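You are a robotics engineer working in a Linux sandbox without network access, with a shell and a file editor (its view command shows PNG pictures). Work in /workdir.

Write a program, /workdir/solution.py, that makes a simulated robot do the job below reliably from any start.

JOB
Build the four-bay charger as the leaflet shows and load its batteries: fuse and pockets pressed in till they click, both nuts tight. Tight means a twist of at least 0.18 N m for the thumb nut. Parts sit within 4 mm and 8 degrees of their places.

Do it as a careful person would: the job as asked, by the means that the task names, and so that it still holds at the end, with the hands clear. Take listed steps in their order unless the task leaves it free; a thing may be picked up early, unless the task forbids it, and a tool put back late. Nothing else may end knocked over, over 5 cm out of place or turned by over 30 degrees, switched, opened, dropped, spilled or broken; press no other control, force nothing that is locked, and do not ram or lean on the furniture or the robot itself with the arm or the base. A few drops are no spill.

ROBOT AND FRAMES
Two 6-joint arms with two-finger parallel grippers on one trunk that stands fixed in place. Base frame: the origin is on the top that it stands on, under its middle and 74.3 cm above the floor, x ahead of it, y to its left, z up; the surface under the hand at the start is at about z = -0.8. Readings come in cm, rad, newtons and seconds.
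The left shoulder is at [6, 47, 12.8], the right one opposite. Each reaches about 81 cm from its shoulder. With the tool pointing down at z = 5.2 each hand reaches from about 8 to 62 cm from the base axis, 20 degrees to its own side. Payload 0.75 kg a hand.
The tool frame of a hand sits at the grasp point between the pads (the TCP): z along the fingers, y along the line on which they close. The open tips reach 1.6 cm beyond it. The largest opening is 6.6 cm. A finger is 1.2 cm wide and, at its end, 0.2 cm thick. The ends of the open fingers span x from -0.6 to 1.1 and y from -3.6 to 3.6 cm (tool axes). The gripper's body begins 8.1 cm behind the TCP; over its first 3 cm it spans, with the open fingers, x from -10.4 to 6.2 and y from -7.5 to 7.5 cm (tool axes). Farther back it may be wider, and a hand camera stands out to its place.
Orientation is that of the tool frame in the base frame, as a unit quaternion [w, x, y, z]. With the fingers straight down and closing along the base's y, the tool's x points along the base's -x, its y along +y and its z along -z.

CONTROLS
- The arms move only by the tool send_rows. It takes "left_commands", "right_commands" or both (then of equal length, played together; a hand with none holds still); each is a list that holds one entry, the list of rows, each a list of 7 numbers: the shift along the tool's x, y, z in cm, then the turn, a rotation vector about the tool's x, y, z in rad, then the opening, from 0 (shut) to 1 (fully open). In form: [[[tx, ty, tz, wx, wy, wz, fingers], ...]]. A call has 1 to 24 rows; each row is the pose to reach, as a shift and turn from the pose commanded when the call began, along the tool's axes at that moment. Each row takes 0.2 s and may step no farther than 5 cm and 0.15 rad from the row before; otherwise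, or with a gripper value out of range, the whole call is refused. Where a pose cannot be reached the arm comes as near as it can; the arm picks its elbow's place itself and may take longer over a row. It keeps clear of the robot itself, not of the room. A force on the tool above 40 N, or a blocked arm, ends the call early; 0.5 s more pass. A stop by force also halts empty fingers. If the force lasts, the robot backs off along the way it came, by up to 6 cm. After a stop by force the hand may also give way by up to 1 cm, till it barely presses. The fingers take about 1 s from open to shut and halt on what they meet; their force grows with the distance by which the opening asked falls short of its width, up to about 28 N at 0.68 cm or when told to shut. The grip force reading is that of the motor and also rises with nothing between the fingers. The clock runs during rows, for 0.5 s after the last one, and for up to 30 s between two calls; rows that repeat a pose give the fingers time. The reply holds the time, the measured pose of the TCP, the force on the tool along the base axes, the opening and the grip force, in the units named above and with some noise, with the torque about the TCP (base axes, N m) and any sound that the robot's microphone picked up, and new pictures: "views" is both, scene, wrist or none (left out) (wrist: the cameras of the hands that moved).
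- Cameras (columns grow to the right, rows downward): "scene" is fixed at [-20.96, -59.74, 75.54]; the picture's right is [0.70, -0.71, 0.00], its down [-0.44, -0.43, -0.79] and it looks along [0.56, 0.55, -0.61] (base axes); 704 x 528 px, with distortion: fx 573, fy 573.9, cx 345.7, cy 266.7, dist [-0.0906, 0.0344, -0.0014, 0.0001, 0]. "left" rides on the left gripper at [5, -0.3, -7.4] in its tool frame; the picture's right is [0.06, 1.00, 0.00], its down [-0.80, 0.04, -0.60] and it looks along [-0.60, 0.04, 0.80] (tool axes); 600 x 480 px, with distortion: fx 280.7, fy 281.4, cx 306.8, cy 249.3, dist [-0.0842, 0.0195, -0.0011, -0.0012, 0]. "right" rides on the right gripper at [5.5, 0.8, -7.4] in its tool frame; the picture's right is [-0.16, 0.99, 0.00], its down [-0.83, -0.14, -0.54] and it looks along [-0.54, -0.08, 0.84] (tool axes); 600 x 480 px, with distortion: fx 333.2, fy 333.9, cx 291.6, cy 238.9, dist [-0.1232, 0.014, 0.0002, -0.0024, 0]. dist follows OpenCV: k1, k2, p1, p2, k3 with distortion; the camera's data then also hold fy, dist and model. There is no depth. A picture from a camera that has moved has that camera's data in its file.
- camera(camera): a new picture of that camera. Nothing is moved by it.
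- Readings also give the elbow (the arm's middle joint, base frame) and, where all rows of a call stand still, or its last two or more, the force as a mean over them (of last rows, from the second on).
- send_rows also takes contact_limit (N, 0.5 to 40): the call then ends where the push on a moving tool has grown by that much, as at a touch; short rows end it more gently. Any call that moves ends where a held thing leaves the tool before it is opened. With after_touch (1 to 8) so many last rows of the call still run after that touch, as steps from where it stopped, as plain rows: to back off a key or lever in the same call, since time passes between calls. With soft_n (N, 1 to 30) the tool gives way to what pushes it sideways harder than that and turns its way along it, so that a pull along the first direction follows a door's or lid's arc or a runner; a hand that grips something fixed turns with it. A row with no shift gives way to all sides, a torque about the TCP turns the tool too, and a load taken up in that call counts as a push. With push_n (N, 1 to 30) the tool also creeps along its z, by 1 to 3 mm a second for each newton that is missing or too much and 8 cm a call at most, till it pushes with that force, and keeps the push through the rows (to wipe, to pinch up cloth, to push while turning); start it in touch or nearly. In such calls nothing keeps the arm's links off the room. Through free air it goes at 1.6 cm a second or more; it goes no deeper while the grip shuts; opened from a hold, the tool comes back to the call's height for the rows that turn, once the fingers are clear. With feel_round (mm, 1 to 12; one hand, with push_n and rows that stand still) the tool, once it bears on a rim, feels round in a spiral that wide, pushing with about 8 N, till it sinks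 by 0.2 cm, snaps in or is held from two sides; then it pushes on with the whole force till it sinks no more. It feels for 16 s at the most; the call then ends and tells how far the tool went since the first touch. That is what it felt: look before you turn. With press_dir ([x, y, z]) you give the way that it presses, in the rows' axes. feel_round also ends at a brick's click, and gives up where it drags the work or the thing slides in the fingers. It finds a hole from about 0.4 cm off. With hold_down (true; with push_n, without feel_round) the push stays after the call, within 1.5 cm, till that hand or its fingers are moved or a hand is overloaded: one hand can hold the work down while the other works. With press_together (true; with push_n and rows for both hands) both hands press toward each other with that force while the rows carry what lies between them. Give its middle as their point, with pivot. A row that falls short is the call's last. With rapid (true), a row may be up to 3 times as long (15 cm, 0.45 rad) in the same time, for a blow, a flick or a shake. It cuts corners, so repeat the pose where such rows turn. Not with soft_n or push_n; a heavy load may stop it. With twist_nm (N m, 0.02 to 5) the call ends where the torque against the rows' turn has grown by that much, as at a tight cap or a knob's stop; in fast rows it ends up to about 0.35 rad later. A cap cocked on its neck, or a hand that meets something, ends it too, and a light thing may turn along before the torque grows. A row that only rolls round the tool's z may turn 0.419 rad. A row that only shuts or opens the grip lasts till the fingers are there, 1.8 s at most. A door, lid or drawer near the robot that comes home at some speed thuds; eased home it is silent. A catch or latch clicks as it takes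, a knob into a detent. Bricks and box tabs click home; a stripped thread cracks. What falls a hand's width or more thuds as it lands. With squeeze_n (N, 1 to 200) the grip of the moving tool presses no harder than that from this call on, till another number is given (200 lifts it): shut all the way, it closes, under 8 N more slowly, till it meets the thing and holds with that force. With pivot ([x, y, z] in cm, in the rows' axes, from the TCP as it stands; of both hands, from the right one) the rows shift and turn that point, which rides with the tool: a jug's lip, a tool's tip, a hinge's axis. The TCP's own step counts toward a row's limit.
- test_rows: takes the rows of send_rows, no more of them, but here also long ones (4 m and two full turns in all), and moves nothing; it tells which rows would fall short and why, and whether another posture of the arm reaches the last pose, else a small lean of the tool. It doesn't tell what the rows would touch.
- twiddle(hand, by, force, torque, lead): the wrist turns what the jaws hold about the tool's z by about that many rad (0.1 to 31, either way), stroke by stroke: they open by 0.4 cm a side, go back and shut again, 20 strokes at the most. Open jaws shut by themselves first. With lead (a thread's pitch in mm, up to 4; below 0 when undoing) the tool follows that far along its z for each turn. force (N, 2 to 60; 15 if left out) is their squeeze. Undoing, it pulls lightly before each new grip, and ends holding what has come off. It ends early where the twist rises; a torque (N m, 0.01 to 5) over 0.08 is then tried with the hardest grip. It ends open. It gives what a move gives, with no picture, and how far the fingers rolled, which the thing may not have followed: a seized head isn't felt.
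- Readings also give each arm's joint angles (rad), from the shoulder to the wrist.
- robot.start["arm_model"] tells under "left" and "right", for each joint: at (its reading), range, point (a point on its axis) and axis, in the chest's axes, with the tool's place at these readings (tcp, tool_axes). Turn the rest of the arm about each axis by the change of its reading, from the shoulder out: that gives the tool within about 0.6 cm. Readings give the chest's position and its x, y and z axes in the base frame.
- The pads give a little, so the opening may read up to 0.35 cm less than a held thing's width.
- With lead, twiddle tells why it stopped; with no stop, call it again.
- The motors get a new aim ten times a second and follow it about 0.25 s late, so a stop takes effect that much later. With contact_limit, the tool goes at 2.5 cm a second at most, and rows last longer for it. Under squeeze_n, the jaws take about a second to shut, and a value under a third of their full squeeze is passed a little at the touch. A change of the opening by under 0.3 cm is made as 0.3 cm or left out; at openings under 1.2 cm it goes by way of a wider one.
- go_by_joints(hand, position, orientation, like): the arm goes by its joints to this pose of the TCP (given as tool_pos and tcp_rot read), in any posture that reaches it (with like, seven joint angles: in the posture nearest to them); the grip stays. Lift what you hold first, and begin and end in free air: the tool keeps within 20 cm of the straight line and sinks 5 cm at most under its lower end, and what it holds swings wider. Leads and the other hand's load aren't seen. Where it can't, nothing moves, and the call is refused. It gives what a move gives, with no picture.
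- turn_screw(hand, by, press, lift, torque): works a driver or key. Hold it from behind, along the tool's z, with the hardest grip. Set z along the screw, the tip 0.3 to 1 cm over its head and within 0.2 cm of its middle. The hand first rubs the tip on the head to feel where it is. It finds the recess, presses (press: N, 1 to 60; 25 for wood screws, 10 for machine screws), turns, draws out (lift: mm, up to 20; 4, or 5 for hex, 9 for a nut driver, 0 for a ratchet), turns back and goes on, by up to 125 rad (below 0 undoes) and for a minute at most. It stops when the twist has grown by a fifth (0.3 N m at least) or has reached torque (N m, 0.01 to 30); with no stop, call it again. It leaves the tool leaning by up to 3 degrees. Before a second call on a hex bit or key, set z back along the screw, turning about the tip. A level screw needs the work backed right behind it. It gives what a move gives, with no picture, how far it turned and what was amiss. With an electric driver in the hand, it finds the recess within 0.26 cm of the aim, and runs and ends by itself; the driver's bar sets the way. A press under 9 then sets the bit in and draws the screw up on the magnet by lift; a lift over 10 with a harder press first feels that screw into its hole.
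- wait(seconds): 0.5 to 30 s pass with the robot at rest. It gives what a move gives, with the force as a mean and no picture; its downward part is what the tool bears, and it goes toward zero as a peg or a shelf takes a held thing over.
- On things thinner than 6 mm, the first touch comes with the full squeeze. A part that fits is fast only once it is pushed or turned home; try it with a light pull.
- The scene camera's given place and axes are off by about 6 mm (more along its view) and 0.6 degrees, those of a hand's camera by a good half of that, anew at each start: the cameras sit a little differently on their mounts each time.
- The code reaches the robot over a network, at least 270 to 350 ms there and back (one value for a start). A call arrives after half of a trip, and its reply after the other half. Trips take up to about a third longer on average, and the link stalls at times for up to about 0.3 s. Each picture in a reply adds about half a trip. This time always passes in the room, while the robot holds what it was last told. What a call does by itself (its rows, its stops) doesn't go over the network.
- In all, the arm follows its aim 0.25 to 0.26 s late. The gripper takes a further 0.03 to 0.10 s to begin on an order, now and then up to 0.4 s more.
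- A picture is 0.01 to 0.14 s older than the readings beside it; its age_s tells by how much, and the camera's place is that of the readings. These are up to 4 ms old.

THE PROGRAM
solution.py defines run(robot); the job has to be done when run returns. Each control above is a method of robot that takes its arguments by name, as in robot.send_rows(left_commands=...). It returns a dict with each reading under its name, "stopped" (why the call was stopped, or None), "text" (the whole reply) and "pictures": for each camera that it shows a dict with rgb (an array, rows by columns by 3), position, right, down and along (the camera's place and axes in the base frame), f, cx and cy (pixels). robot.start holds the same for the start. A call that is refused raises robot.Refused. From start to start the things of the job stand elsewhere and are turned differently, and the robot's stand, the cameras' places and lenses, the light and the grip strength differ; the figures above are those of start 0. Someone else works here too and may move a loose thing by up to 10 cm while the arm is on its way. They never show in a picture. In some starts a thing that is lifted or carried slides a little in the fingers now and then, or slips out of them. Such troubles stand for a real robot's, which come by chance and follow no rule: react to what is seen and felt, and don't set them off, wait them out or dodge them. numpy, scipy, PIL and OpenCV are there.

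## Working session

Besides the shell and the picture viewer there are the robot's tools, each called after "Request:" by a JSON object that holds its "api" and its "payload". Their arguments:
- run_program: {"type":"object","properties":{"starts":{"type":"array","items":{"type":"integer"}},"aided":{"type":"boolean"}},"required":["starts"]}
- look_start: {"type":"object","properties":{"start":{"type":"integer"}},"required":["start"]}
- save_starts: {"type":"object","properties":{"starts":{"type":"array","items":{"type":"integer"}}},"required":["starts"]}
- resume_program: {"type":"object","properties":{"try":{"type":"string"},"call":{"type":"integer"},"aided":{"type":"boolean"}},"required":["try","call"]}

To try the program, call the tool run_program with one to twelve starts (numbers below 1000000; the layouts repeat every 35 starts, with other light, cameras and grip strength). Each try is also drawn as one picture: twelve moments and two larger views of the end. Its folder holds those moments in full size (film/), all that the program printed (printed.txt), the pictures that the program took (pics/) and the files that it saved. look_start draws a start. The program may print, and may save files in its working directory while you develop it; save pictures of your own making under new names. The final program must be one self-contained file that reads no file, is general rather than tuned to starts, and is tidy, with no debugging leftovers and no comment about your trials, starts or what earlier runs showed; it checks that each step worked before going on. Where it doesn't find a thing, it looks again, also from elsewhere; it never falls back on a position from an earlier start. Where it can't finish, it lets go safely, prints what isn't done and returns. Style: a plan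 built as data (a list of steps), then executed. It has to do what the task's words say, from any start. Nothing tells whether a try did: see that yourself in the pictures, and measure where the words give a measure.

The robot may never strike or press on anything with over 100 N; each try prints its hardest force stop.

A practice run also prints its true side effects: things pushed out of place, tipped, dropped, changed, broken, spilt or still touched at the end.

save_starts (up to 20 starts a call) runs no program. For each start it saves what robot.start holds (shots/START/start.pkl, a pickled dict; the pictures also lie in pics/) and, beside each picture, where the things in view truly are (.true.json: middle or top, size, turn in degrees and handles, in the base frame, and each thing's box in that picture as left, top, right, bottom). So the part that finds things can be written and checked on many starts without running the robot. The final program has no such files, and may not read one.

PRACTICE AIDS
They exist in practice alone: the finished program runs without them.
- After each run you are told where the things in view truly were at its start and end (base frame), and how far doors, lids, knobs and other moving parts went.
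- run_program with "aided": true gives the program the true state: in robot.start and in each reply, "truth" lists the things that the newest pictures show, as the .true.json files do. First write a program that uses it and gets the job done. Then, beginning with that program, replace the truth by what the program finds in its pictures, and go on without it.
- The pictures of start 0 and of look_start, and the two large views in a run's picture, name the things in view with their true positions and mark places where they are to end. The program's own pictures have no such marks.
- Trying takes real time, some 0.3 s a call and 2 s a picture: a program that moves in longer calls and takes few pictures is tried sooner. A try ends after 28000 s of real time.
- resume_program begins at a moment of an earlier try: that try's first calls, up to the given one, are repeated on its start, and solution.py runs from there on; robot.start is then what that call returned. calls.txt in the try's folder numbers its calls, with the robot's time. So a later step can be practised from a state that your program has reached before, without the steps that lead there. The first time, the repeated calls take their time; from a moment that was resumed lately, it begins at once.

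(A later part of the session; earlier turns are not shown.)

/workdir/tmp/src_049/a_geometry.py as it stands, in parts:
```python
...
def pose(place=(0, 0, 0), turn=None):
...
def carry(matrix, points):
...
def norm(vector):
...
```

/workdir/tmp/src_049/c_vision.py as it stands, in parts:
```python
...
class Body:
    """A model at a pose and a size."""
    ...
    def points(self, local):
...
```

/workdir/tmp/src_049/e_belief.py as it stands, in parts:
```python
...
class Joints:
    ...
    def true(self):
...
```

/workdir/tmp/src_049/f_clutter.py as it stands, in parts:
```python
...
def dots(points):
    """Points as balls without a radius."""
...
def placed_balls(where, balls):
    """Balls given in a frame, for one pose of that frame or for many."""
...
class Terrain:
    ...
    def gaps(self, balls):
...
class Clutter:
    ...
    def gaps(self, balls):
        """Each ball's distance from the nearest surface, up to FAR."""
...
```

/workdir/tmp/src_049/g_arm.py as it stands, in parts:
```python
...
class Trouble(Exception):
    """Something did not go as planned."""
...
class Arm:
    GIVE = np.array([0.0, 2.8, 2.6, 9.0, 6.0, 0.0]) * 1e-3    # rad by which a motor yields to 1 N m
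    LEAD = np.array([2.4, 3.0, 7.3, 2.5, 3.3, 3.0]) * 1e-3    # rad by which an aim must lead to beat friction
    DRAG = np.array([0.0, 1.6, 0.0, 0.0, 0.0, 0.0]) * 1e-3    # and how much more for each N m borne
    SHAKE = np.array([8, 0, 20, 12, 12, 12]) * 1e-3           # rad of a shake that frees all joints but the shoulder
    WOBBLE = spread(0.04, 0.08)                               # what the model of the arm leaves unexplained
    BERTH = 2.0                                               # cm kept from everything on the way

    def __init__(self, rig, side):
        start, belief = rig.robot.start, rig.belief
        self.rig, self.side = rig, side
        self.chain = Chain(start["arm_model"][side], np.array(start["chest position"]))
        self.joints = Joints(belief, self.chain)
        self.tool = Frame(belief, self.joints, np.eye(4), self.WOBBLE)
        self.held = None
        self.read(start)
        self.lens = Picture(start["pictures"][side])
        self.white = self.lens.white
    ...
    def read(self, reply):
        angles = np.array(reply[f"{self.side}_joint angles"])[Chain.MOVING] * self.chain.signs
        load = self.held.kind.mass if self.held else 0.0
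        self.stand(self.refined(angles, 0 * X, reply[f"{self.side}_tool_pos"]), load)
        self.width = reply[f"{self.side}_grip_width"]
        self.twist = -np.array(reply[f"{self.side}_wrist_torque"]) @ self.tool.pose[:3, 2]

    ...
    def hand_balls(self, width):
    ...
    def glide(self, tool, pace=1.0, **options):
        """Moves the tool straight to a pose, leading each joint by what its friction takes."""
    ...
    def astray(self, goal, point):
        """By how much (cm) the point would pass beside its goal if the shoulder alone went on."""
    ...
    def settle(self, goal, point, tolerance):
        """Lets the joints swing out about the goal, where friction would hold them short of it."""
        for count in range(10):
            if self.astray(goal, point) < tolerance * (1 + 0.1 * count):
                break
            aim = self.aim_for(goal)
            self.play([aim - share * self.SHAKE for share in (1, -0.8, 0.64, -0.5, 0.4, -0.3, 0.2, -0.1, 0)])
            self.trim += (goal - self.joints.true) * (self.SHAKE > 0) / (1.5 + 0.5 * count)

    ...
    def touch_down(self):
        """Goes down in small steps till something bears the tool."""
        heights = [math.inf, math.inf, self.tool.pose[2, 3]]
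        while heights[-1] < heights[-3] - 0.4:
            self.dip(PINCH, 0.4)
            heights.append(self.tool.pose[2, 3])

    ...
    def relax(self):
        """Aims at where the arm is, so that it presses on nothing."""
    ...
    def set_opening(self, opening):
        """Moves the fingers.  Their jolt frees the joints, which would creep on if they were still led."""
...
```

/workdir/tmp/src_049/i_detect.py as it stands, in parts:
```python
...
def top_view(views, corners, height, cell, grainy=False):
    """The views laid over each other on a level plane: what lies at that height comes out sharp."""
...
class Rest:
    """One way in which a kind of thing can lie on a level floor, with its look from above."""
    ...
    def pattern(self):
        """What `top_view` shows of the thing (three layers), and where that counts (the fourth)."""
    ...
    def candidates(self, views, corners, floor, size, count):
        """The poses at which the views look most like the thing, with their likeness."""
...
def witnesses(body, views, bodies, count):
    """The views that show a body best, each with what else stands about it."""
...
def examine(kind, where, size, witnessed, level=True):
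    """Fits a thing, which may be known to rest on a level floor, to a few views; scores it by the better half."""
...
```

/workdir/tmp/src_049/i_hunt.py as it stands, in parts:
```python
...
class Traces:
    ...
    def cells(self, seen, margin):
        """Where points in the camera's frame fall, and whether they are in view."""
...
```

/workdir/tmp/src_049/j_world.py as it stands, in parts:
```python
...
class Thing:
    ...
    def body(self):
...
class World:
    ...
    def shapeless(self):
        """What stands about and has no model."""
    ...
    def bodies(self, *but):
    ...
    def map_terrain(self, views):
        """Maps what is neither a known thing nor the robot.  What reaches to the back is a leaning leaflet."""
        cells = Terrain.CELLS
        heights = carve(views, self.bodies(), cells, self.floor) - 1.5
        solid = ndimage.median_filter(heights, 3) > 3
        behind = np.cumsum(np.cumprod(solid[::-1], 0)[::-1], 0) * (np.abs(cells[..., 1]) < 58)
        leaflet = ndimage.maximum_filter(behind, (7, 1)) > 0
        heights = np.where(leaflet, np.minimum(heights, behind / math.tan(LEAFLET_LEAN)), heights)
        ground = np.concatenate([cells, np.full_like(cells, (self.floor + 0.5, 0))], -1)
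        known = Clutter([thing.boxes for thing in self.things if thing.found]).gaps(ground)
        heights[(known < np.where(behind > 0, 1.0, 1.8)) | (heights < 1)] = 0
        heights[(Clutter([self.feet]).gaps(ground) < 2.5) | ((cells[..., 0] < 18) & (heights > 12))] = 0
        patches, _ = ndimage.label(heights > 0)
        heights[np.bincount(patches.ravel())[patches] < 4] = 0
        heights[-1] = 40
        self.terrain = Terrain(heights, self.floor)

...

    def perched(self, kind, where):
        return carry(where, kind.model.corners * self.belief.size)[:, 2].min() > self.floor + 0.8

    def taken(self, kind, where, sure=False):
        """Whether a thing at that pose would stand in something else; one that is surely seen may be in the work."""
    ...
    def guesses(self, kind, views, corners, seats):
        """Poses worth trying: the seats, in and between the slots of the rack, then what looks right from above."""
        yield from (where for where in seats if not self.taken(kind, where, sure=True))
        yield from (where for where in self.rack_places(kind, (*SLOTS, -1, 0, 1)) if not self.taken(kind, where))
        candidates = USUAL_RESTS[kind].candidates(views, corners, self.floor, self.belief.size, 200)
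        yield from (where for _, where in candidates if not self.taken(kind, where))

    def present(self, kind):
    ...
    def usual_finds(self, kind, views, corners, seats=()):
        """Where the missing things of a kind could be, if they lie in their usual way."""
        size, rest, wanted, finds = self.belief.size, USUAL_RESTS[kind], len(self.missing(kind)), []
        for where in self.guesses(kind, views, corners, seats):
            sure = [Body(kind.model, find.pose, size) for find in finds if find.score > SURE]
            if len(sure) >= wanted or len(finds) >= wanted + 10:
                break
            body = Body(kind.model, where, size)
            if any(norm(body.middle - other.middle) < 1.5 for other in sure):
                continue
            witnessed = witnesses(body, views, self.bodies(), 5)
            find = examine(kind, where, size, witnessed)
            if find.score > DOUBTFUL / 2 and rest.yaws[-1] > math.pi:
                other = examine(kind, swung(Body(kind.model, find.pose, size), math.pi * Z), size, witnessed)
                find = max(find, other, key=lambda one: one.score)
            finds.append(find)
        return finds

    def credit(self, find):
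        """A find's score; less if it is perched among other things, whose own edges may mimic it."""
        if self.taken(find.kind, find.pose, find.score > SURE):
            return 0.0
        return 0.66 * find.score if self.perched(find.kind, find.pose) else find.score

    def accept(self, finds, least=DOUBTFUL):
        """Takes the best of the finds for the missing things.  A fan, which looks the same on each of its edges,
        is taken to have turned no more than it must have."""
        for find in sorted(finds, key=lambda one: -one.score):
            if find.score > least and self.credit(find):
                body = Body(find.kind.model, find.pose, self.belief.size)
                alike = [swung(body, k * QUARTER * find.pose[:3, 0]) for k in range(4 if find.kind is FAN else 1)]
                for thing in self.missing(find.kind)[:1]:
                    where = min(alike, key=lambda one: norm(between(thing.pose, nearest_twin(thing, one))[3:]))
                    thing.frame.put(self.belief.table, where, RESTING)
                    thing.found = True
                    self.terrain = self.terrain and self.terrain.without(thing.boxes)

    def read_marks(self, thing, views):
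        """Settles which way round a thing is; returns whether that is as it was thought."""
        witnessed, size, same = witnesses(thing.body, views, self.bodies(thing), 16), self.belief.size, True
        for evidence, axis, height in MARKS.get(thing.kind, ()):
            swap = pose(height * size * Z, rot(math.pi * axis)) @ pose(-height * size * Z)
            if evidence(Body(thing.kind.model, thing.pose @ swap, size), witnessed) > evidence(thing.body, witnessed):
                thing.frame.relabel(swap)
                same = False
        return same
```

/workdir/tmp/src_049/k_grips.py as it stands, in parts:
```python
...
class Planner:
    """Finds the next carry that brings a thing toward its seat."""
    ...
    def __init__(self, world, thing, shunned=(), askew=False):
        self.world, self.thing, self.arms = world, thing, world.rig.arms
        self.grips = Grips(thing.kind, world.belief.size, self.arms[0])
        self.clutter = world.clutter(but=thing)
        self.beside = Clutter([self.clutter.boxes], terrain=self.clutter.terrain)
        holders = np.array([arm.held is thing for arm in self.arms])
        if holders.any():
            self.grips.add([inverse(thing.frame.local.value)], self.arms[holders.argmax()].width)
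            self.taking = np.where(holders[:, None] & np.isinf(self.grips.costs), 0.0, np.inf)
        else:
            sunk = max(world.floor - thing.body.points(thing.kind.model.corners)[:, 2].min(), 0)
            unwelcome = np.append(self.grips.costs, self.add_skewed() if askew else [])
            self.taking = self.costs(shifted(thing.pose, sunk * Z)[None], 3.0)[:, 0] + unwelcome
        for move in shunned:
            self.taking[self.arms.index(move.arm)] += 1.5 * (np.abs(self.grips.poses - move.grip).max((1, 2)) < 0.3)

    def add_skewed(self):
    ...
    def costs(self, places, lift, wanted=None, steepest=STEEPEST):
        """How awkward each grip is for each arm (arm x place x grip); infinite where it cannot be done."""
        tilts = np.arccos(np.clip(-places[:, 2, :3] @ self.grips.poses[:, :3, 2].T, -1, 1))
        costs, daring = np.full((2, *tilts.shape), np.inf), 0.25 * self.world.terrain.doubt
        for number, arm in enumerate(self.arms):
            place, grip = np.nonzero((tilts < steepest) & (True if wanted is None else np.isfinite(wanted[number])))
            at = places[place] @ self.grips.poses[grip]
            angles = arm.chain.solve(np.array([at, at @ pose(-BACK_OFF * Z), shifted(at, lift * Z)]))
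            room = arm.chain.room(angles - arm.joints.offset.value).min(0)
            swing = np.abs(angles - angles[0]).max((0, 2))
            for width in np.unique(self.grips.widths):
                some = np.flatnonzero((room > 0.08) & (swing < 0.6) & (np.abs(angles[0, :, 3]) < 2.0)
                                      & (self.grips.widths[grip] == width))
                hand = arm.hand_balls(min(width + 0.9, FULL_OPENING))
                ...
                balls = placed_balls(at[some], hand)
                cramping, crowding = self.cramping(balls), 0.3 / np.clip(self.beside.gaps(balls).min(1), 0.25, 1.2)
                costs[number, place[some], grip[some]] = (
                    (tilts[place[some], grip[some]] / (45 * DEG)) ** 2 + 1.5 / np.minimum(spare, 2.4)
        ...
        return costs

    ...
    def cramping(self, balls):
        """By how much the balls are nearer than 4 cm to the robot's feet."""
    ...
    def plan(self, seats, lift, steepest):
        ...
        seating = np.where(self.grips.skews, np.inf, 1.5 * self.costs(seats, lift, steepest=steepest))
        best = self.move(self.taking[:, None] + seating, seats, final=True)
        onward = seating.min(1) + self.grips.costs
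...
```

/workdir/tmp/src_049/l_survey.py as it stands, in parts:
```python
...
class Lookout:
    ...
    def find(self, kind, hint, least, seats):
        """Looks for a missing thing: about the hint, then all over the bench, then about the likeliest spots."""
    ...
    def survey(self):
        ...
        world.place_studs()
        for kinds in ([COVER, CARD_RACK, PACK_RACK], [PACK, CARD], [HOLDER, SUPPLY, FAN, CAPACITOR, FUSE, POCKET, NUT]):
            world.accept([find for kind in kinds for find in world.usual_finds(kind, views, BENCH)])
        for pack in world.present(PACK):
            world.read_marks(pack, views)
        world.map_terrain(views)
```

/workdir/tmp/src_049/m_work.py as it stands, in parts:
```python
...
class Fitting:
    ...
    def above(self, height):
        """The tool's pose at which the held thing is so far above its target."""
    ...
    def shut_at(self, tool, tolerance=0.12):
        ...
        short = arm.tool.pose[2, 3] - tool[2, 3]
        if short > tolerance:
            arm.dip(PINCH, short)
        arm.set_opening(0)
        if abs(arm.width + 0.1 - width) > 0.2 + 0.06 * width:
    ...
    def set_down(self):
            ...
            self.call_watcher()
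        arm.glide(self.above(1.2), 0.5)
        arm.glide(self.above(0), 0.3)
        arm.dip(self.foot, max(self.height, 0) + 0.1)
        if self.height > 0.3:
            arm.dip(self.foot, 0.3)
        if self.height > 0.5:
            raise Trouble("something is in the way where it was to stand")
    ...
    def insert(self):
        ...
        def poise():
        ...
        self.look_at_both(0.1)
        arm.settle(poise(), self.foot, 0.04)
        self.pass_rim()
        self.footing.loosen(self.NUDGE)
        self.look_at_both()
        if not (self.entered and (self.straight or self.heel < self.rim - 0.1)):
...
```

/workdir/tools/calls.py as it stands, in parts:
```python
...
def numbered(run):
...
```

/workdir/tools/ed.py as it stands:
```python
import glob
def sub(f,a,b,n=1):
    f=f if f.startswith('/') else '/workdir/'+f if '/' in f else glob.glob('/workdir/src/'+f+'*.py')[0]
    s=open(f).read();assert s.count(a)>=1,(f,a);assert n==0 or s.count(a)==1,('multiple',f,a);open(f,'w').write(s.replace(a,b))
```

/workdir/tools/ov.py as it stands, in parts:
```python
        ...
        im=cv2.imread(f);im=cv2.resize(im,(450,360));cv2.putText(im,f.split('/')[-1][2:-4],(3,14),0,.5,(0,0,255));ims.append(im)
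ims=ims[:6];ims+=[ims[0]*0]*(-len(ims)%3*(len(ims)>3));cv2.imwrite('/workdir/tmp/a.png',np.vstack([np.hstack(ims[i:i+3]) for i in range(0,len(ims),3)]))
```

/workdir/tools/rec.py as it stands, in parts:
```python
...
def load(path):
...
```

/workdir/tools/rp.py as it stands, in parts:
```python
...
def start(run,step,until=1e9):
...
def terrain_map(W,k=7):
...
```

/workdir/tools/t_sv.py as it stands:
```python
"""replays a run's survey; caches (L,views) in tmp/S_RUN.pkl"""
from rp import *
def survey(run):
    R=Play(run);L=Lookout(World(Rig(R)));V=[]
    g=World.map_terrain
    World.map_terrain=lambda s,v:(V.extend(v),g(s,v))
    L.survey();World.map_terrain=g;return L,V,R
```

```bash
cd /workdir/tools && export OMP_NUM_THREADS=1 && cat > /tmp/t.py <<'E'
import json,glob,numpy as np
seen={}
for f in glob.glob('/workdir/shots/*/pics/*scene*.true.json'):
    d=json.load(open(f))
    d=d if isinstance(d,list) else d.get('things',d)
    for e in d:
        seen.setdefault(e['name'],[]).append(e)
for n,l in seen.items():
    l=[e for e in l if 'size' in e and 'centre' in e]
    if not l: print('--',n);continue
    s=np.array([e['size'] for e in l])
    if len(s) and s[:,2].max()>5:
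        m=np.array([e['centre'] for e in l]);print(n,len(l),s.max(0),m.min(0),m.max(0))
E
python3 - < /tmp/t.py; ls /workdir/shots | wc -l; ls -d /workdir/runs/04[1-9]_* | wc -l
```

```text
charger chassis 20 [22.6 16.2  7.9] [ 18.2 -12.5   2.5] [34.4 23.6  3.9]
charger cover 20 [22.6 16.2  8.3] [34.9 20.   2.7] [54.8 55.8  4. ]
training pack 79 [6.4 1.6 8. ] [ 11.7 -47.1   3.1] [56.7 -6.6  4.5]
20
38
```

```bash
cd /workdir/tools && export OMP_NUM_THREADS=1 && cat > /tmp/t.py <<'E'
from rp import *
ims=[]
import os
for d in sorted(glob.glob('/workdir/runs/04[79]_start*')):
    run=os.path.basename(d)
    try: L,k,R=start(run,0)
    except Exception as e: print(run,e);continue
    im=terrain_map(L.world,3)
    cv2.putText(im,run,(150,230),0,0.6,(0,0,0),1)
    ims.append(cv2.copyMakeBorder(im,1,1,1,1,cv2.BORDER_CONSTANT))
while len(ims)%4: ims.append(ims[0]*0)
cv2.imwrite('/workdir/tmp/a.png',np.vstack([np.hstack(ims[i:i+4]) for i in range(0,len(ims),4)]))
E
python3 - < /tmp/t.py
```

```text
(no output)
```

View /workdir/tmp/a.png

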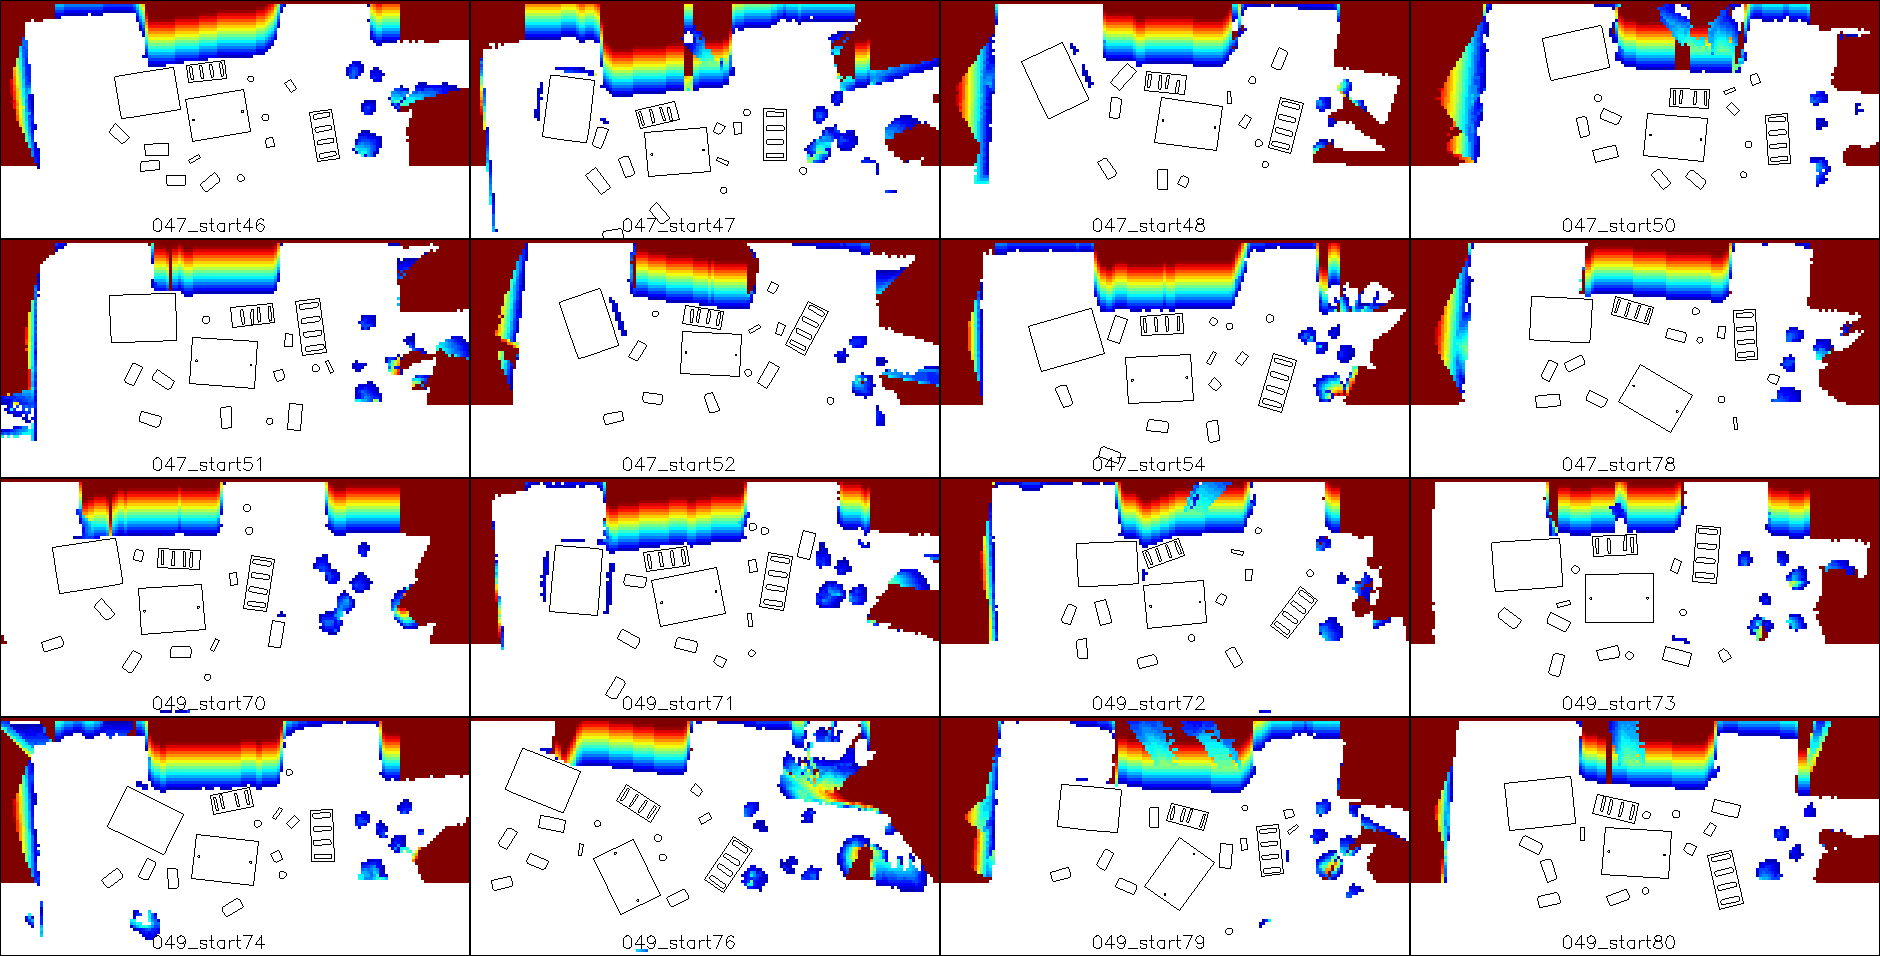

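```bash
cd /workdir/tools && export OMP_NUM_THREADS=1 && cat > /tmp/t.py <<'E'
import cv2,numpy as np
ims=[]
for r in ('049_start76','047_start48','049_start79'):
    a=cv2.imread('/workdir/runs/%s/pics/000_scene.png'%r);b=cv2.imread('/workdir/runs/%s/pics/000_right.png'%r)
    ims.append(np.vstack([cv2.resize(a,(600,450)),b]))
cv2.imwrite('/workdir/tmp/a.png',np.hstack(ims))
E
python3 - < /tmp/t.py
```

```text
(no output)
```

View /workdir/tmp/a.png

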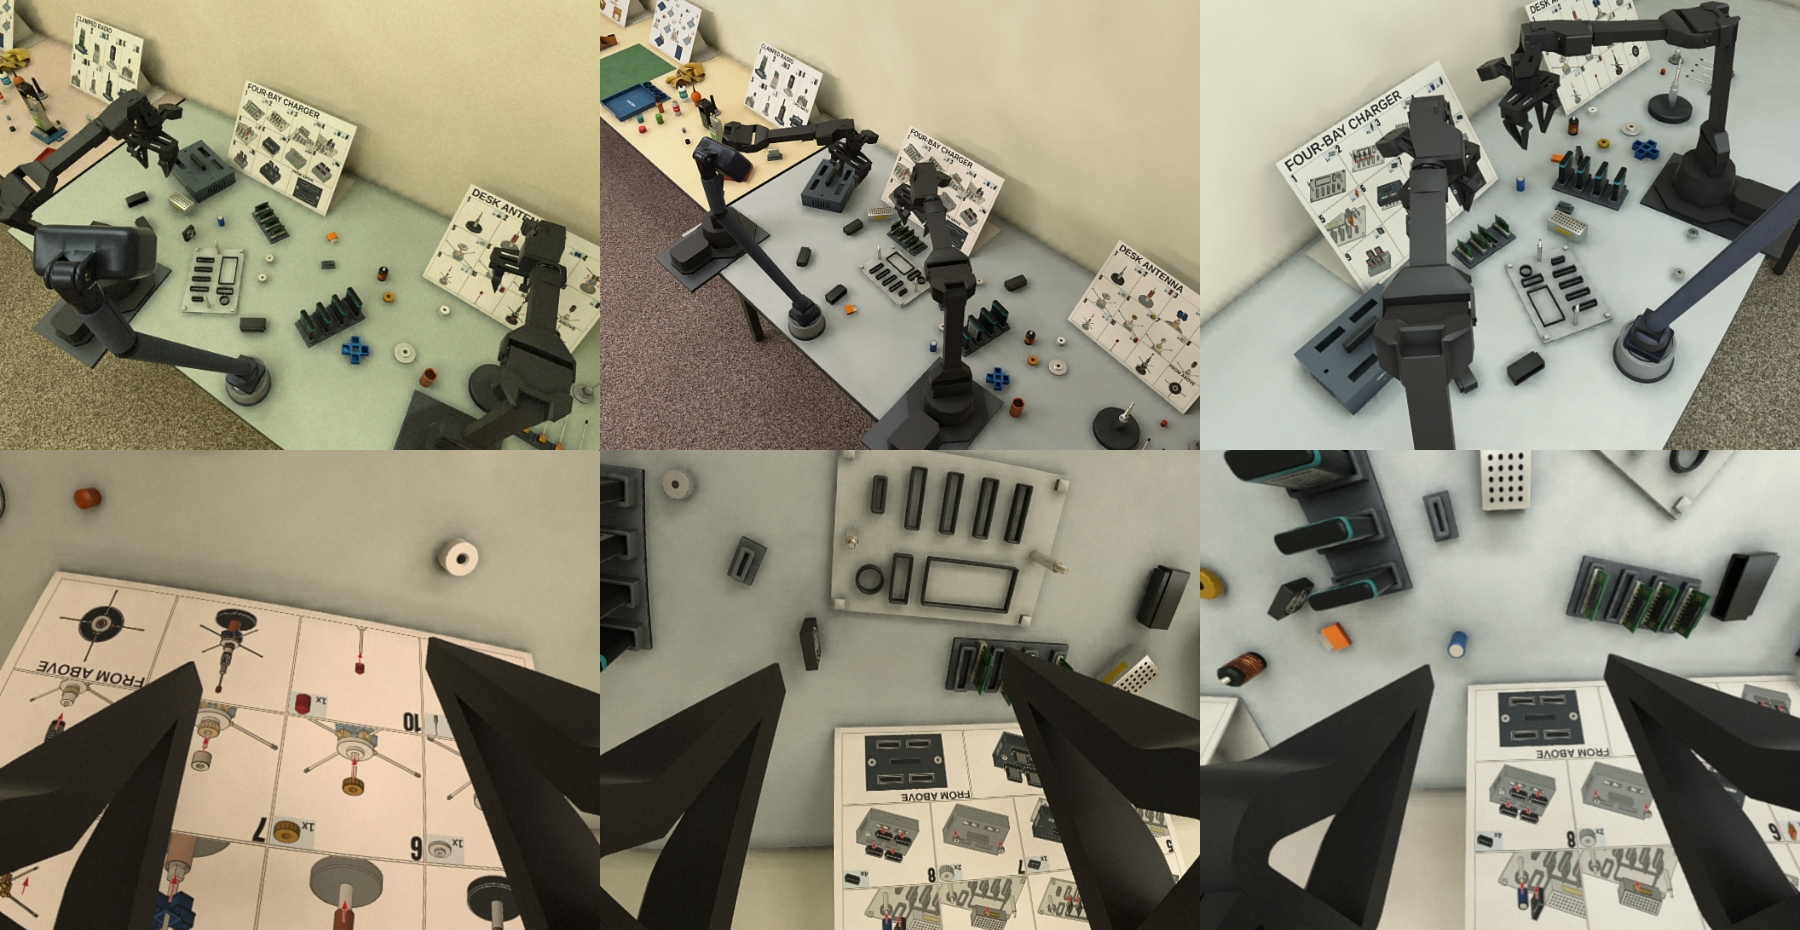

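```bash
cd /workdir/tools && export OMP_NUM_THREADS=1 && cat > /tmp/e.py <<'E'
from ed import sub
sub('j_','''        patches, _ = ndimage.label(heights > 0)
''','''        heights[(cells[..., 0] < 34) & (np.abs(cells[..., 1]) < 58) & (heights > 12)] = 12
        patches, _ = ndimage.label(heights > 0)
''')
sub('j_','''        """Maps what is neither a known thing nor the robot.  What reaches to the back is a leaning leaflet."""''',
'''        """Maps what is neither a known thing nor the robot.  What reaches to the back is a leaning leaflet;
        what seems tall close to the robot is where the cameras could not look past."""''')
sub('j_','''    def perched(self, kind, where):
        return carry(where, kind.model.corners * self.belief.size)[:, 2].min() > self.floor + 0.8
''','''    def raised(self, kind, where):
        """How far above the bench the lowest point of a thing at that pose is."""
        return carry(where, kind.model.corners * self.belief.size)[:, 2].min() - self.floor

    def perched(self, kind, where):
        return self.raised(kind, where) > 0.8

    def buried(self, where):
        """Whether a place lies under a leaflet or beyond what has been mapped."""
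        return self.shapeless.gaps(dots(where[:3, 3] * (1, 1, 0) + (self.floor + 14) * Z)) < -0.5
''')
sub('j_','''        yield from (where for _, where in candidates if not self.taken(kind, where))''',
'''        yield from (where for _, where in candidates if not (self.taken(kind, where) or self.buried(where)))''')
sub('j_','len(finds) >= wanted + 10','len(finds) >= wanted + 16')
sub('j_','''        if self.taken(find.kind, find.pose, find.score > SURE):''','''        if self.taken(find.kind, find.pose, find.score > SURE) or self.raised(find.kind, find.pose) < -1.2:''')
sub('j_','''sorted(finds, key=lambda one: -one.score):
            if find.score > least''','''sorted(finds, key=lambda one: -one.score - self.credit(one)):
            if find.score > least''')
sub('k_','''            sunk = max(world.floor - thing.body.points(thing.kind.model.corners)[:, 2].min(), 0)
''','''            sunk = max(-world.raised(thing.kind, thing.pose), 0)
''')
sub('k_','''        for move in shunned:
            self.taking[self.arms.index(move.arm)] += 1.5 * (np.abs(self.grips.poses - move.grip).max((1, 2)) < 0.3)
''','''        failures = np.zeros_like(self.taking)
        for move in shunned:
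            failures[self.arms.index(move.arm)] += np.abs(self.grips.poses - move.grip).max((1, 2)) < 0.3
        self.taking += 1.5 * failures
        self.keeping = self.taking + 3 * holders.any() * failures    # for going straight to the seat
''')
sub('k_','self.move(self.taking[:, None] + seating, seats, final=True)','self.move(self.keeping[:, None] + seating, seats, final=True)')
sub('k_','''                cramping, crowding = self.cramping(balls), 0.3 / np.clip(self.beside.gaps(balls).min(1), 0.25, 1.2)
''','''                cramping, gap = self.cramping(balls), self.beside.gaps(balls).min(1)
                shut = self.beside.gaps(placed_balls(at[some], arm.hand_balls(width))).min(1)
                crowding = np.where(shut < np.minimum(gap, 0.15) - 0.02 - daring, np.inf, 0.3 / np.clip(gap, 0.25, 1.2))
''')
sub('l_','''        for kinds in ([COVER, CARD_RACK, PACK_RACK], [PACK, CARD], [HOLDER, SUPPLY, FAN, CAPACITOR, FUSE, POCKET, NUT]):
            world.accept([find for kind in kinds for find in world.usual_finds(kind, views, BENCH)])
        for pack in world.present(PACK):
            world.read_marks(pack, views)
        world.map_terrain(views)
''','''        world.take_stock(views)
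        world.map_terrain(views)
        world.take_stock(views)
        for pack in world.present(PACK):
            world.read_marks(pack, views)
''')
sub('j_','''    def read_marks(self''','''    def take_stock(self, views):
        """Finds what is missing and lies in its usual way, the large things first."""
        for kinds in ([COVER, CARD_RACK, PACK_RACK], [PACK, CARD], [HOLDER, SUPPLY, FAN, CAPACITOR, FUSE, POCKET, NUT]):
            self.accept([find for kind in filter(self.missing, kinds) for find in self.usual_finds(kind, views, BENCH)])

    def read_marks(self''')
sub('g_','''        self.twist = -np''','''        self.borne = reply[f"{self.side}_ft_force"][2] > self.TOUCH
        self.twist = -np''')
sub('g_','''on the way

    def __init__(self, rig, side)''','''on the way
    TOUCH = 12                                                # N upward on the tool, which friction does not mimic

    def __init__(self, rig, side)''')
sub('g_','''            if self.astray(goal, point) < tolerance * (1 + 0.1 * count):''','''            if self.borne or self.astray(goal, point) < tolerance * (1 + 0.1 * count):''')
sub('g_','''        while heights[-1] < heights[-3] - 0.4:''','''        while heights[-1] < heights[-3] - 0.4 and not self.borne:''')
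sub('m_','''        if short > tolerance:
            arm.dip(PINCH, short)
        arm.set_opening(0)''','''        if short > tolerance and not arm.borne:
            arm.dip(PINCH, short)
        if arm.borne:
            arm.relax()
        arm.set_opening(0)''')
sub('m_','''        arm.glide(self.above(1.2), 0.5)
        arm.glide(self.above(0), 0.3)
        arm.dip(self.foot, max(self.height, 0) + 0.1)
        if self.height > 0.3:
            arm.dip(self.foot, 0.3)
        if self.height > 0.5:''','''        for height in (1.2, 0.3, 0):
            if not arm.borne:
                arm.glide(self.above(height), 0.3)
        if not arm.borne:
            arm.dip(self.foot, max(self.height, 0) + 0.1)
        if self.height > 0.3 and not arm.borne:
            arm.dip(self.foot, 0.3)
        if self.height > 0.7:''')
sub('m_','''        arm.settle(poise(), self.foot, 0.04)
''','''        arm.settle(poise(), self.foot, 0.04)
        if arm.borne:
            raise Trouble("something is in the way over its seat")
''')
E
cat > /tmp/t.py <<'E'
from calls import *
import os
# all calls with Fz>12 in runs 047/049 (to see where the guard would act)
for d in sorted(glob.glob('/workdir/runs/049_start*')):
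    run=os.path.basename(d);out=[]
    for n,m,a,o in numbered(run):
        if isinstance(o,dict) and 'left_ft_force' in o:
            for s in('left','right'):
                f=o[s+'_ft_force'][2]
                if f>12 and 'push_n' not in a: out.append('%d%s:%d'%(n,s[0],f))
    print(run,len(out),' '.join(out[:70]))
E
python3 - < /tmp/t.py; cat tr.py
```

```text
049_start70 13 152l:13 351l:12 352l:23 353l:15 365l:12 366l:23 420r:14 572l:16 1407l:12 1542l:12 1672l:14 1752r:14 1781l:12
049_start71 3 793l:13 931l:16 1007l:12
049_start72 4 360r:24 361r:34 385r:13 1423r:12
049_start73 5 153l:12 464r:20 1264l:28 1337l:19 1402l:19
049_start74 5 803r:12 821r:21 1567l:21 1721l:13 1810l:16
049_start76 46 132l:13 250l:14 282l:15 400l:23 401l:13 402l:20 403l:24 404l:23 405l:24 408l:25 412l:12 455l:12 456l:21 457l:27 458l:29 493l:17 495l:16 496l:18 497l:18 498l:23 499l:19 500l:22 501l:22 502l:22 503l:23 506l:24 507l:27 508l:24 509l:24 510l:26 511l:26 512l:29 554l:12 562l:12 569l:12 570l:12 572l:12 573l:17 574l:16 575l:15 576l:15 577l:14 621l:14 622l:21 623l:25 624l:27
049_start79 10 415r:18 903r:16 1073l:13 1074l:26 1075l:31 1147r:12 1214l:19 1215l:33 1281l:13 1418r:12
049_start80 9 337l:21 338l:27 339l:23 354l:14 465r:13 475r:16 1242l:13 1383l:15 1464l:17
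"""dev only: logging hooks and a driver with checkpoints"""
from x import *
import dev,traceback
IMS=[];ROB=[None];LOG=open('log.txt','w')
def log(*a):print('%4d'%ROB[0].n,*a,file=LOG,flush=True)
SAID=['']
def say(*a):
    log('!!',*a)
    if isinstance(sys.exc_info()[1],FAULTS[1:]):traceback.print_exc(-3,LOG)
    if a!=SAID[0]:print(ROB[0].n,*a)
    SAID[0]=a
dev.print=say;Fitting.TRIES=24
def hook(cls,name,after=None,before=None):
    g=getattr(cls,name)
    def w(s,*a,**k):
        b=before(s,*a,**k) if before else None
        r=g(s,*a,**k)
        if after:after(s,r,b,*a,**k)
        return r
    setattr(cls,name,w)
LAST=[None];_fit=dev.fit
def fit2(*a,**k):LAST[:]=[_fit(*a,**k),a];return LAST[0]
MODELS={id(v.model):k for k,v in vars(dev).items() if isinstance(v,Kind)};MODELS.update({id(m):k for k,m in FINGERS.items()});SIG=open('sights.pkl','wb')
pb=lambda b:(MODELS[id(b.model)],b.pose,b.size)
dev.fit=fit2
NAMES={'chassis':'charger chassis','cover':'charger cover','card':'circuit card','fan':'cooling fan','nut':'thumb nut','pack':'training pack','pocket':'battery pocket'}
def truth(t):
    T=[x for x in ROB[0].last.get('truth',[])+(TR[:-60:-1] if isinstance(t,_T) else []) if x['name']==NAMES.get(t.kind.name,t.kind.name)]
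    if not T:return ''
    m=t.body.middle;x=min(T,key=lambda x:norm(m-x['centre']));return '' if norm(m-x['centre'])>6 else 'T%s t%d'%((10*(m-x['centre'])).round().astype(int),x.get('tilt',0))
def a_sight(s,r,b,view,t,*a):
    if not s.terrain:return
    F=LAST[0];log('   sight',view.arm.side[0],t.kind.name,'ok' if r else 'FAIL','%.2f n%d s%.1f'%(F.match,F.points,F.strain),f(between(b,t.frame.local.value)),truth(t))
    A=LAST[1];pickle.dump((ROB[0].n,view.k,pb(A[1]),A[2],[pb(x) for x in A[3]]),SIG);SIG.flush()
    cv2.imwrite('o_%04d_%s_%s.jpg'%(ROB[0].n,view.arm.side[0],t.kind.name[:4]),overlay(view.picture,[F.body],view.fingers,1,False))
TR=[];hook(Arm,'look',lambda s,r,b:(setattr(r,'k',ROB[0].k),TR.extend(ROB[0].last.get('truth',[]))))
hook(World,'sight',a_sight,lambda s,v,t,*a:t.frame.local.value)
hook(Arm,'read',lambda s,r,b,o:setattr(s,'force',np.array(o[s.side+'_ft_force'])))
def part(s):return '%s F%s w%.2f'%(f(between(s.target,s.thing.pose)),s.arm.force.round().astype(int),s.arm.width)
tl=lambda P:round(angle(P[:3,2],-Z)/DEG)
hook(Fitting,'choose',lambda s,r,b:log('CARRY',s.step.kind.name,s.arm.side,'final' if s.move.final else 'via %s'%s.move.target[:2,3].round(),'from',s.thing.pose[:2,3].round(),'tilt',tl(s.thing.pose@s.move.grip),tl(s.target@s.move.grip),'w%.2f cost %.1f'%(s.move.width,s.move.cost)))
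hook(Fitting,'grasp',lambda s,r,b:log('  grasp',f(between(s.thing.pose@s.move.grip,s.arm.tool.pose)),'w%.2f'%s.arm.width))
for n in('insert','lower','press','screw','check'):hook(Fitting,n,lambda s,r,b,n=n:log('  '+n,part(s)))
hook(Fitting,'release',None,lambda s,*a:log('  release',part(s)))
CUR=[None]
hook(Fitting,'choose',None,lambda s:CUR.__setitem__(0,s))
hook(World,'calibrate',lambda s,r,b,*a:s.terrain and log('  work seen in',len(r),truth(s.work)))
class _T:pass
def ft(x,s):t=_T();t.kind=x.kind;t.body=Body(x.kind.model,x.pose,s);return '%.2f %s %s %s'%(x.score,t.body.middle.round(),x.pose[2,:3].round(1),truth(t))
hook(World,'accept',lambda s,r,b,F,*a:s.terrain and log('  search',' | '.join(ft(x,s.belief.size) for x in sorted(F,key=lambda x:-x.score)[:2])))
def b_fallen(s,t,V,spots):save((s,t,V,spots.astype(np.float32),TR[-100:]),ROB[0],'hunt')
hook(World,'fallen',None,b_fallen)
hook(World,'study',lambda s,r,b,t,*a:log('  study',r,part(CUR[0]),truth(t)))
def cur():return part(CUR[0]) if CUR[0] and CUR[0].arm and CUR[0].arm.held else ''
hook(Arm,'dip',lambda s,r,b,p,d,*a:log('   dip %.2f'%d,*a,cur()))
hook(Arm,'settle',lambda s,r,b,g,p,t:log('   settle',ROB[0].n-b,'%.3f'%s.astray(g,p)),lambda s,*a:ROB[0].n)
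hook(Arm,'bear',lambda s,r,b,F,A,**k:log('   push',F,k,cur()))
for n in('lay_down','drag','insist'):hook(Fitting,n,None,lambda s,n=n:log('  '+n.upper()))
def a_call(s,r,b,c,**k):
    e=extra(r) if c not in('camera','test_rows') else ''
    if e:log('   >>',c,e)
hook(Rig,'call',a_call)
def begin(robot,ck=None):
    R=ROB[0]=Rec(robot)
    if ck:
        L,k=restore(glob.glob('/workdir/runs/'+ck+'_*.pkl')[0],R)
    else:
        L,k=Lookout(World(Rig(R))),0;L.survey();save((L,0),R,'0');log('size %.3f missing'%L.rig.belief.size,[t.kind.name for t in L.world.things if not t.found])
    return R,L,k
DROP=[0];RNG=np.random.default_rng();_play=Arm.play
def play2(s,aims,**k):
    if DROP[0] and s.held and sys._getframe(1).f_code.co_name=='travel' and RNG.random()<.75:
        DROP[0]=0;_play(s,aims[:RNG.integers(1,len(aims))]);log('DROP',s.held.kind.name,s.held.body.middle.round());s.set_opening(min(s.width+.6,6.6));s.set_opening(0)
    return _play(s,aims,**k)
Arm.play=play2
def drive(robot,ck=None,until=99,drops=0):
    t0=time.process_time();R,L,k=begin(robot,ck)
    for i in range(k,min(len(PLAN),until)):
        DROP[0]=RNG.random()<drops*(1.5 if i in(7,9,10) else 1 if i<=10 else .5) and i!=8
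        log('STEP',i);CUR[0]=Fitting(L,PLAN[i])
        try:CUR[0].run()
        except Trouble as e:
            print('GAVE UP at step',i,e)
            if i==8 or any(a.held for a in L.rig.arms):break
        except Exception:traceback.print_exc(-3,sys.stdout);break
        save((L,i+1),R,str(i+1))
    else:print('DONE')
    tidy_up(L,CUR[0])
    print('cpu %.0f'%(time.process_time()-t0))
def tn():return [(t['name'][-5:],t['foot_top_z'][0],t['yaw']) for t in ROB[0].camera(camera=CUR[0].arm.side).get('truth',[]) if t['name'] in('thumb nut','charger chassis') and t['centre'][2]>3] if NUTLOG else ''
NUTLOG=0
hook(Fitting,'tighten',lambda s,r,b,*a:log('  tighten %.2f'%r,b,tn()),lambda s,*a:tn())
hook(Arm,'roll',lambda s,r,b,t,**k:k and log('   roll %.1f'%t,'tw %.2f'%s.twist,s.force.round(),s.width,f(between(CUR[0].seat@CUR[0].move.grip,s.tool.pose)),tn()))
```

```bash
cd /workdir/tools && export OMP_NUM_THREADS=1 && python3 - < /tmp/e.py && cat > /tmp/t.py <<'E'
from t_sv import *
import sys,os
for run in os.environ['RUNS'].split():
    t0=time.process_time()
    L,V,R=survey(run);W=L.world
    print(run,'missing',[t.kind.name for t in W.things if not t.found],'cpu %.0f'%(time.process_time()-t0),[(t.kind.name,t.pose[:2,3].round(1).tolist()) for t in W.things if t.kind in(SUPPLY,NUT)],flush=True)
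    if '73' in run:
        for t in W.present(PACK): P=Planner(W,t);print(t.pose[:2,3].round(),P.taking.min(1))
E
(RUNS="049_start74 049_start73" python3 - < /tmp/t.py > /tmp/o1 2>&1 &  RUNS="049_start79 049_start76" python3 - < /tmp/t.py > /tmp/o2 2>&1; wait); cat /tmp/o1 /tmp/o2
```

```text
049_start74 missing ['power supply'] cpu 41 [('power supply', [0.0, -0.0]), ('nut', [37.3, -10.1]), ('nut', [20.2, -18.4])]
049_start73 missing [] cpu 30 [('power supply', [13.4, -13.1]), ('nut', [42.3, 20.7]), ('nut', [13.6, 2.7])]
[ 55. -23.] [ inf 1.45]
[ 50. -23.] [ inf 1.34]
[ 45. -23.] [ inf 1.26]
[ 40. -22.] [ inf 1.21]
049_start79 missing ['nut'] cpu 38 [('power supply', [26.5, -19.4]), ('nut', [1.4, -20.5]), ('nut', [0.0, -0.0])]
049_start76 missing [] cpu 27 [('power supply', [37.2, 48.5]), ('nut', [26.0, 11.6]), ('nut', [32.4, 13.1])]
```

```bash
cd /workdir/tools && export OMP_NUM_THREADS=1 && cat > /tmp/t.py <<'E'
from t_sv import *
L,V,R=survey('049_start74');W=L.world
C=USUAL_RESTS[SUPPLY].candidates(V,BENCH,W.floor,W.belief.size,200)
n=0
for s,w in C:
    if W.taken(SUPPLY,w) or W.buried(w):
        if norm(w[:2,3]-(3.2,27.4))<3: print('  rejected',s,w[:2,3],W.taken(SUPPLY,w),W.buried(w),round(np.degrees(np.arctan2(w[1,0],w[0,0]))))
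        continue
    n+=1
    if n<25 or norm(w[:2,3]-(3.2,27.4))<3:print(n,'%.2f'%s,w[:2,3].round(1),round(np.degrees(np.arctan2(w[1,0],w[0,0]))), '%.2f'%examine(SUPPLY,w,W.belief.size,witnesses(Body(SUPPLY.model,w,W.belief.size),V,W.bodies(),5)).score)
P,im=top_view(V,BENCH,W.floor+3.4*W.belief.size,0.15)
P2,im2=top_view(V,BENCH,W.floor+3.4*W.belief.size,0.3,True)
g=lambda a:np.clip(a,0,255).astype(np.uint8)
A=g(200+im[...,0]*120);B=cv2.resize(g(im2[...,0]*600),A.shape[::-1])
cv2.imwrite('/workdir/tmp/a.png',np.hstack([A,B]))
E
python3 - < /tmp/t.py
```

```text
1 0.48 [39.3 65.3] 0 0.06
2 0.48 [35.2 65. ] 9 0.05
3 0.47 [29.8 64.4] 9 0.05
4 0.46 [ 42.9 -60. ] 85 0.03
5 0.46 [16.5 63.8] 9 0.07
6 0.46 [37.2 67.1] 85 0.03
7 0.46 [ 71.6 -30.1] 171 0.04
8 0.46 [21.5 64.4] 0 0.06
9 0.46 [ 71.6 -21.8] 171 0.07
10 0.45 [62.4 63.8] 9 0.13
11 0.45 [41.4 67.4] 95 0.03
12 0.45 [11.2 63.5] 9 0.10
13 0.45 [18.9 66.2] 104 0.04
14 0.45 [43.8 65.3] 0 0.12
15 0.44 [ 71.9 -39.3] 9 0.04
16 0.44 [14.1 67.9] 9 0.03
17 0.44 [ 68.3 -23.6] 66 0.06
18 0.44 [11.2 67.7] 0 0.08
19 0.44 [ 7.6 68.2] 161 0.08
20 0.44 [ 8.2 65. ] 114 0.08
21 0.43 [13.8 65.3] 104 0.06
22 0.43 [23.9 66.5] 104 0.04
23 0.42 [ 67.2 -21.2] 171 0.06
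24 0.42 [ 7.  63.5] 9 0.08
28 0.42 [ 3.2 27.4] 47 0.65
77 0.26 [ 6.1 28. ] 133 0.14
```

View /workdir/tmp/a.png

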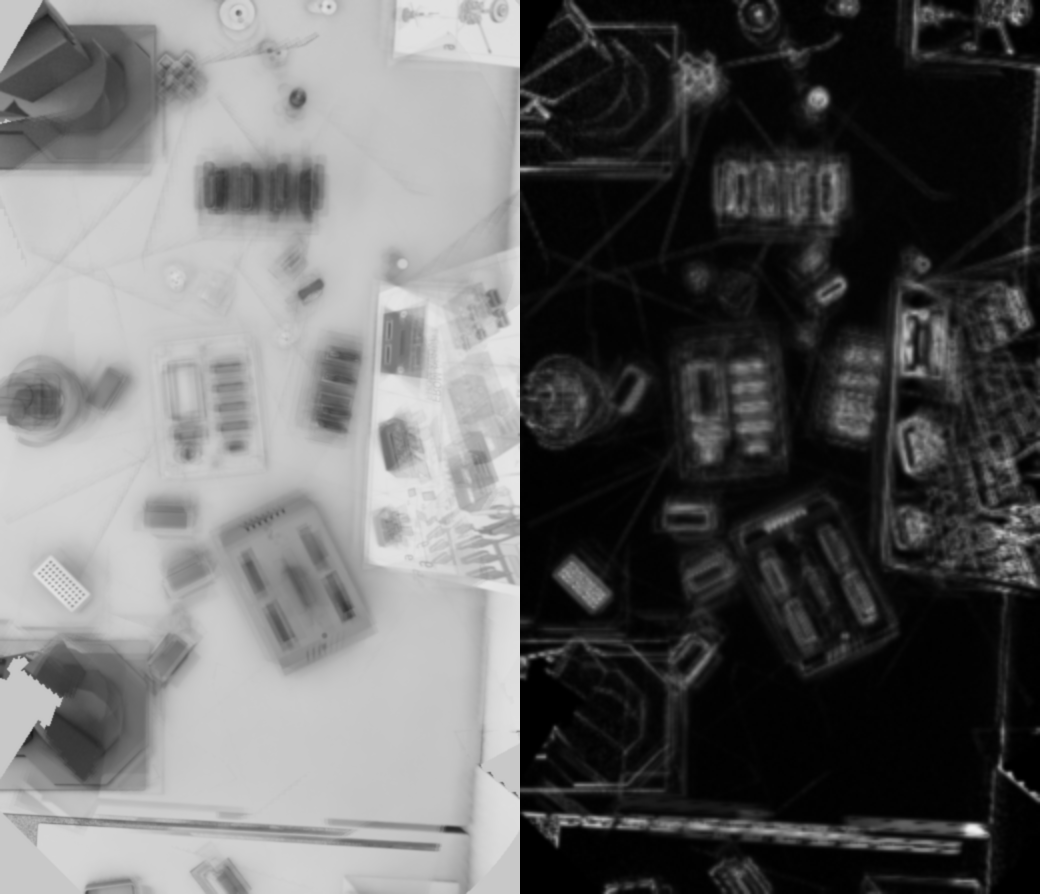

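```bash
cd /workdir/tools && export OMP_NUM_THREADS=1 && cat > /tmp/t.py <<'E'
from t_sv import *
import os
for run in os.environ['RUNS'].split():
    L,V,R=survey(run);W=L.world
    t=[t for t in W.things if t.kind is SUPPLY][0];p=t.pose[:2,3] if t.found else np.array([3.2,27.4]);t.found=False
    out=[]
    for mode in (0,1):
        r=Rest(SUPPLY,cell=0.3,grainy=True)
        if mode: r.pattern[...,1:3]=0
        elif run.endswith('74'): print([np.ptp(r.pattern[...,k]) for k in range(3)])
        C=[(s,w) for s,w in r.candidates(V,BENCH,W.floor,W.belief.size,200) if not W.taken(SUPPLY,w)]
        i=[k for k,(s,w) in enumerate(C) if norm(w[:2,3]-p)<1.2]
        out.append('rank %s score %.2f junk %.2f'%(i[:1],C[i[0]][0] if i else 0,max(s for s,w in C if norm(w[:2,3]-p)>3)))
    print(run,out,flush=True)
E
(RUNS="049_start74 049_start73 049_start70 049_start71 047_start46 047_start47" python3 - < /tmp/t.py > /tmp/o1 2>&1 &  RUNS="049_start79 049_start76 049_start72 049_start80 047_start48 047_start50" python3 - < /tmp/t.py > /tmp/o2 2>&1; wait); cat /tmp/o1 /tmp/o2
```

```text
[np.float32(0.33474842), np.float32(0.05481957), np.float32(0.27566504)]
049_start74 ['rank [41] score 0.42 junk 0.51', 'rank [0] score 0.51 junk 0.45']
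049_start73 ['rank [0] score 0.78 junk 0.53', 'rank [0] score 0.67 junk 0.54']
049_start70 ['rank [0] score 0.76 junk 0.52', 'rank [0] score 0.59 junk 0.56']
049_start71 ['rank [0] score 0.66 junk 0.53', 'rank [6] score 0.33 junk 0.47']
047_start46 ['rank [0] score 0.71 junk 0.51', 'rank [1] score 0.56 junk 0.56']
047_start47 ['rank [0] score 0.77 junk 0.59', 'rank [0] score 0.55 junk 0.49']
049_start79 ['rank [0] score 0.75 junk 0.58', 'rank [0] score 0.50 junk 0.50']
049_start76 ['rank [0] score 0.58 junk 0.47', 'rank [0] score 0.60 junk 0.53']
049_start72 ['rank [0] score 0.81 junk 0.60', 'rank [2] score 0.54 junk 0.57']
049_start80 ['rank [0] score 0.73 junk 0.55', 'rank [0] score 0.61 junk 0.53']
047_start48 ['rank [0] score 0.78 junk 0.53', 'rank [0] score 0.51 junk 0.49']
047_start50 ['rank [0] score 0.80 junk 0.51', 'rank [0] score 0.66 junk 0.57']
```

```bash
cd /workdir/tools && export OMP_NUM_THREADS=1 && sed -i 's/for mode in (0,1):/for mode in (0.3,0.5):/; s/if mode: r.pattern\[...,1:3\]=0/if mode: r.pattern[...,1:3]*=mode/' /tmp/t.py && (RUNS="049_start74 049_start70 049_start71 047_start46" python3 - < /tmp/t.py > /tmp/o1 2>&1 &  RUNS="049_start79 049_start76 049_start72 047_start48" python3 - < /tmp/t.py > /tmp/o2 2>&1; wait); cat /tmp/o1 /tmp/o2
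```

```text
049_start74 ['rank [0] score 0.50 junk 0.44', 'rank [1] score 0.49 junk 0.50']
049_start70 ['rank [0] score 0.57 junk 0.54', 'rank [0] score 0.74 junk 0.53']
049_start71 ['rank [6] score 0.32 junk 0.46', 'rank [0] score 0.56 junk 0.45']
047_start46 ['rank [1] score 0.54 junk 0.54', 'rank [0] score 0.69 junk 0.51']
049_start79 ['rank [0] score 0.48 junk 0.48', 'rank [0] score 0.69 junk 0.49']
049_start76 ['rank [0] score 0.58 junk 0.51', 'rank [0] score 0.62 junk 0.47']
049_start72 ['rank [2] score 0.52 junk 0.55', 'rank [0] score 0.74 junk 0.56']
047_start48 ['rank [0] score 0.49 junk 0.48', 'rank [0] score 0.71 junk 0.52']
```

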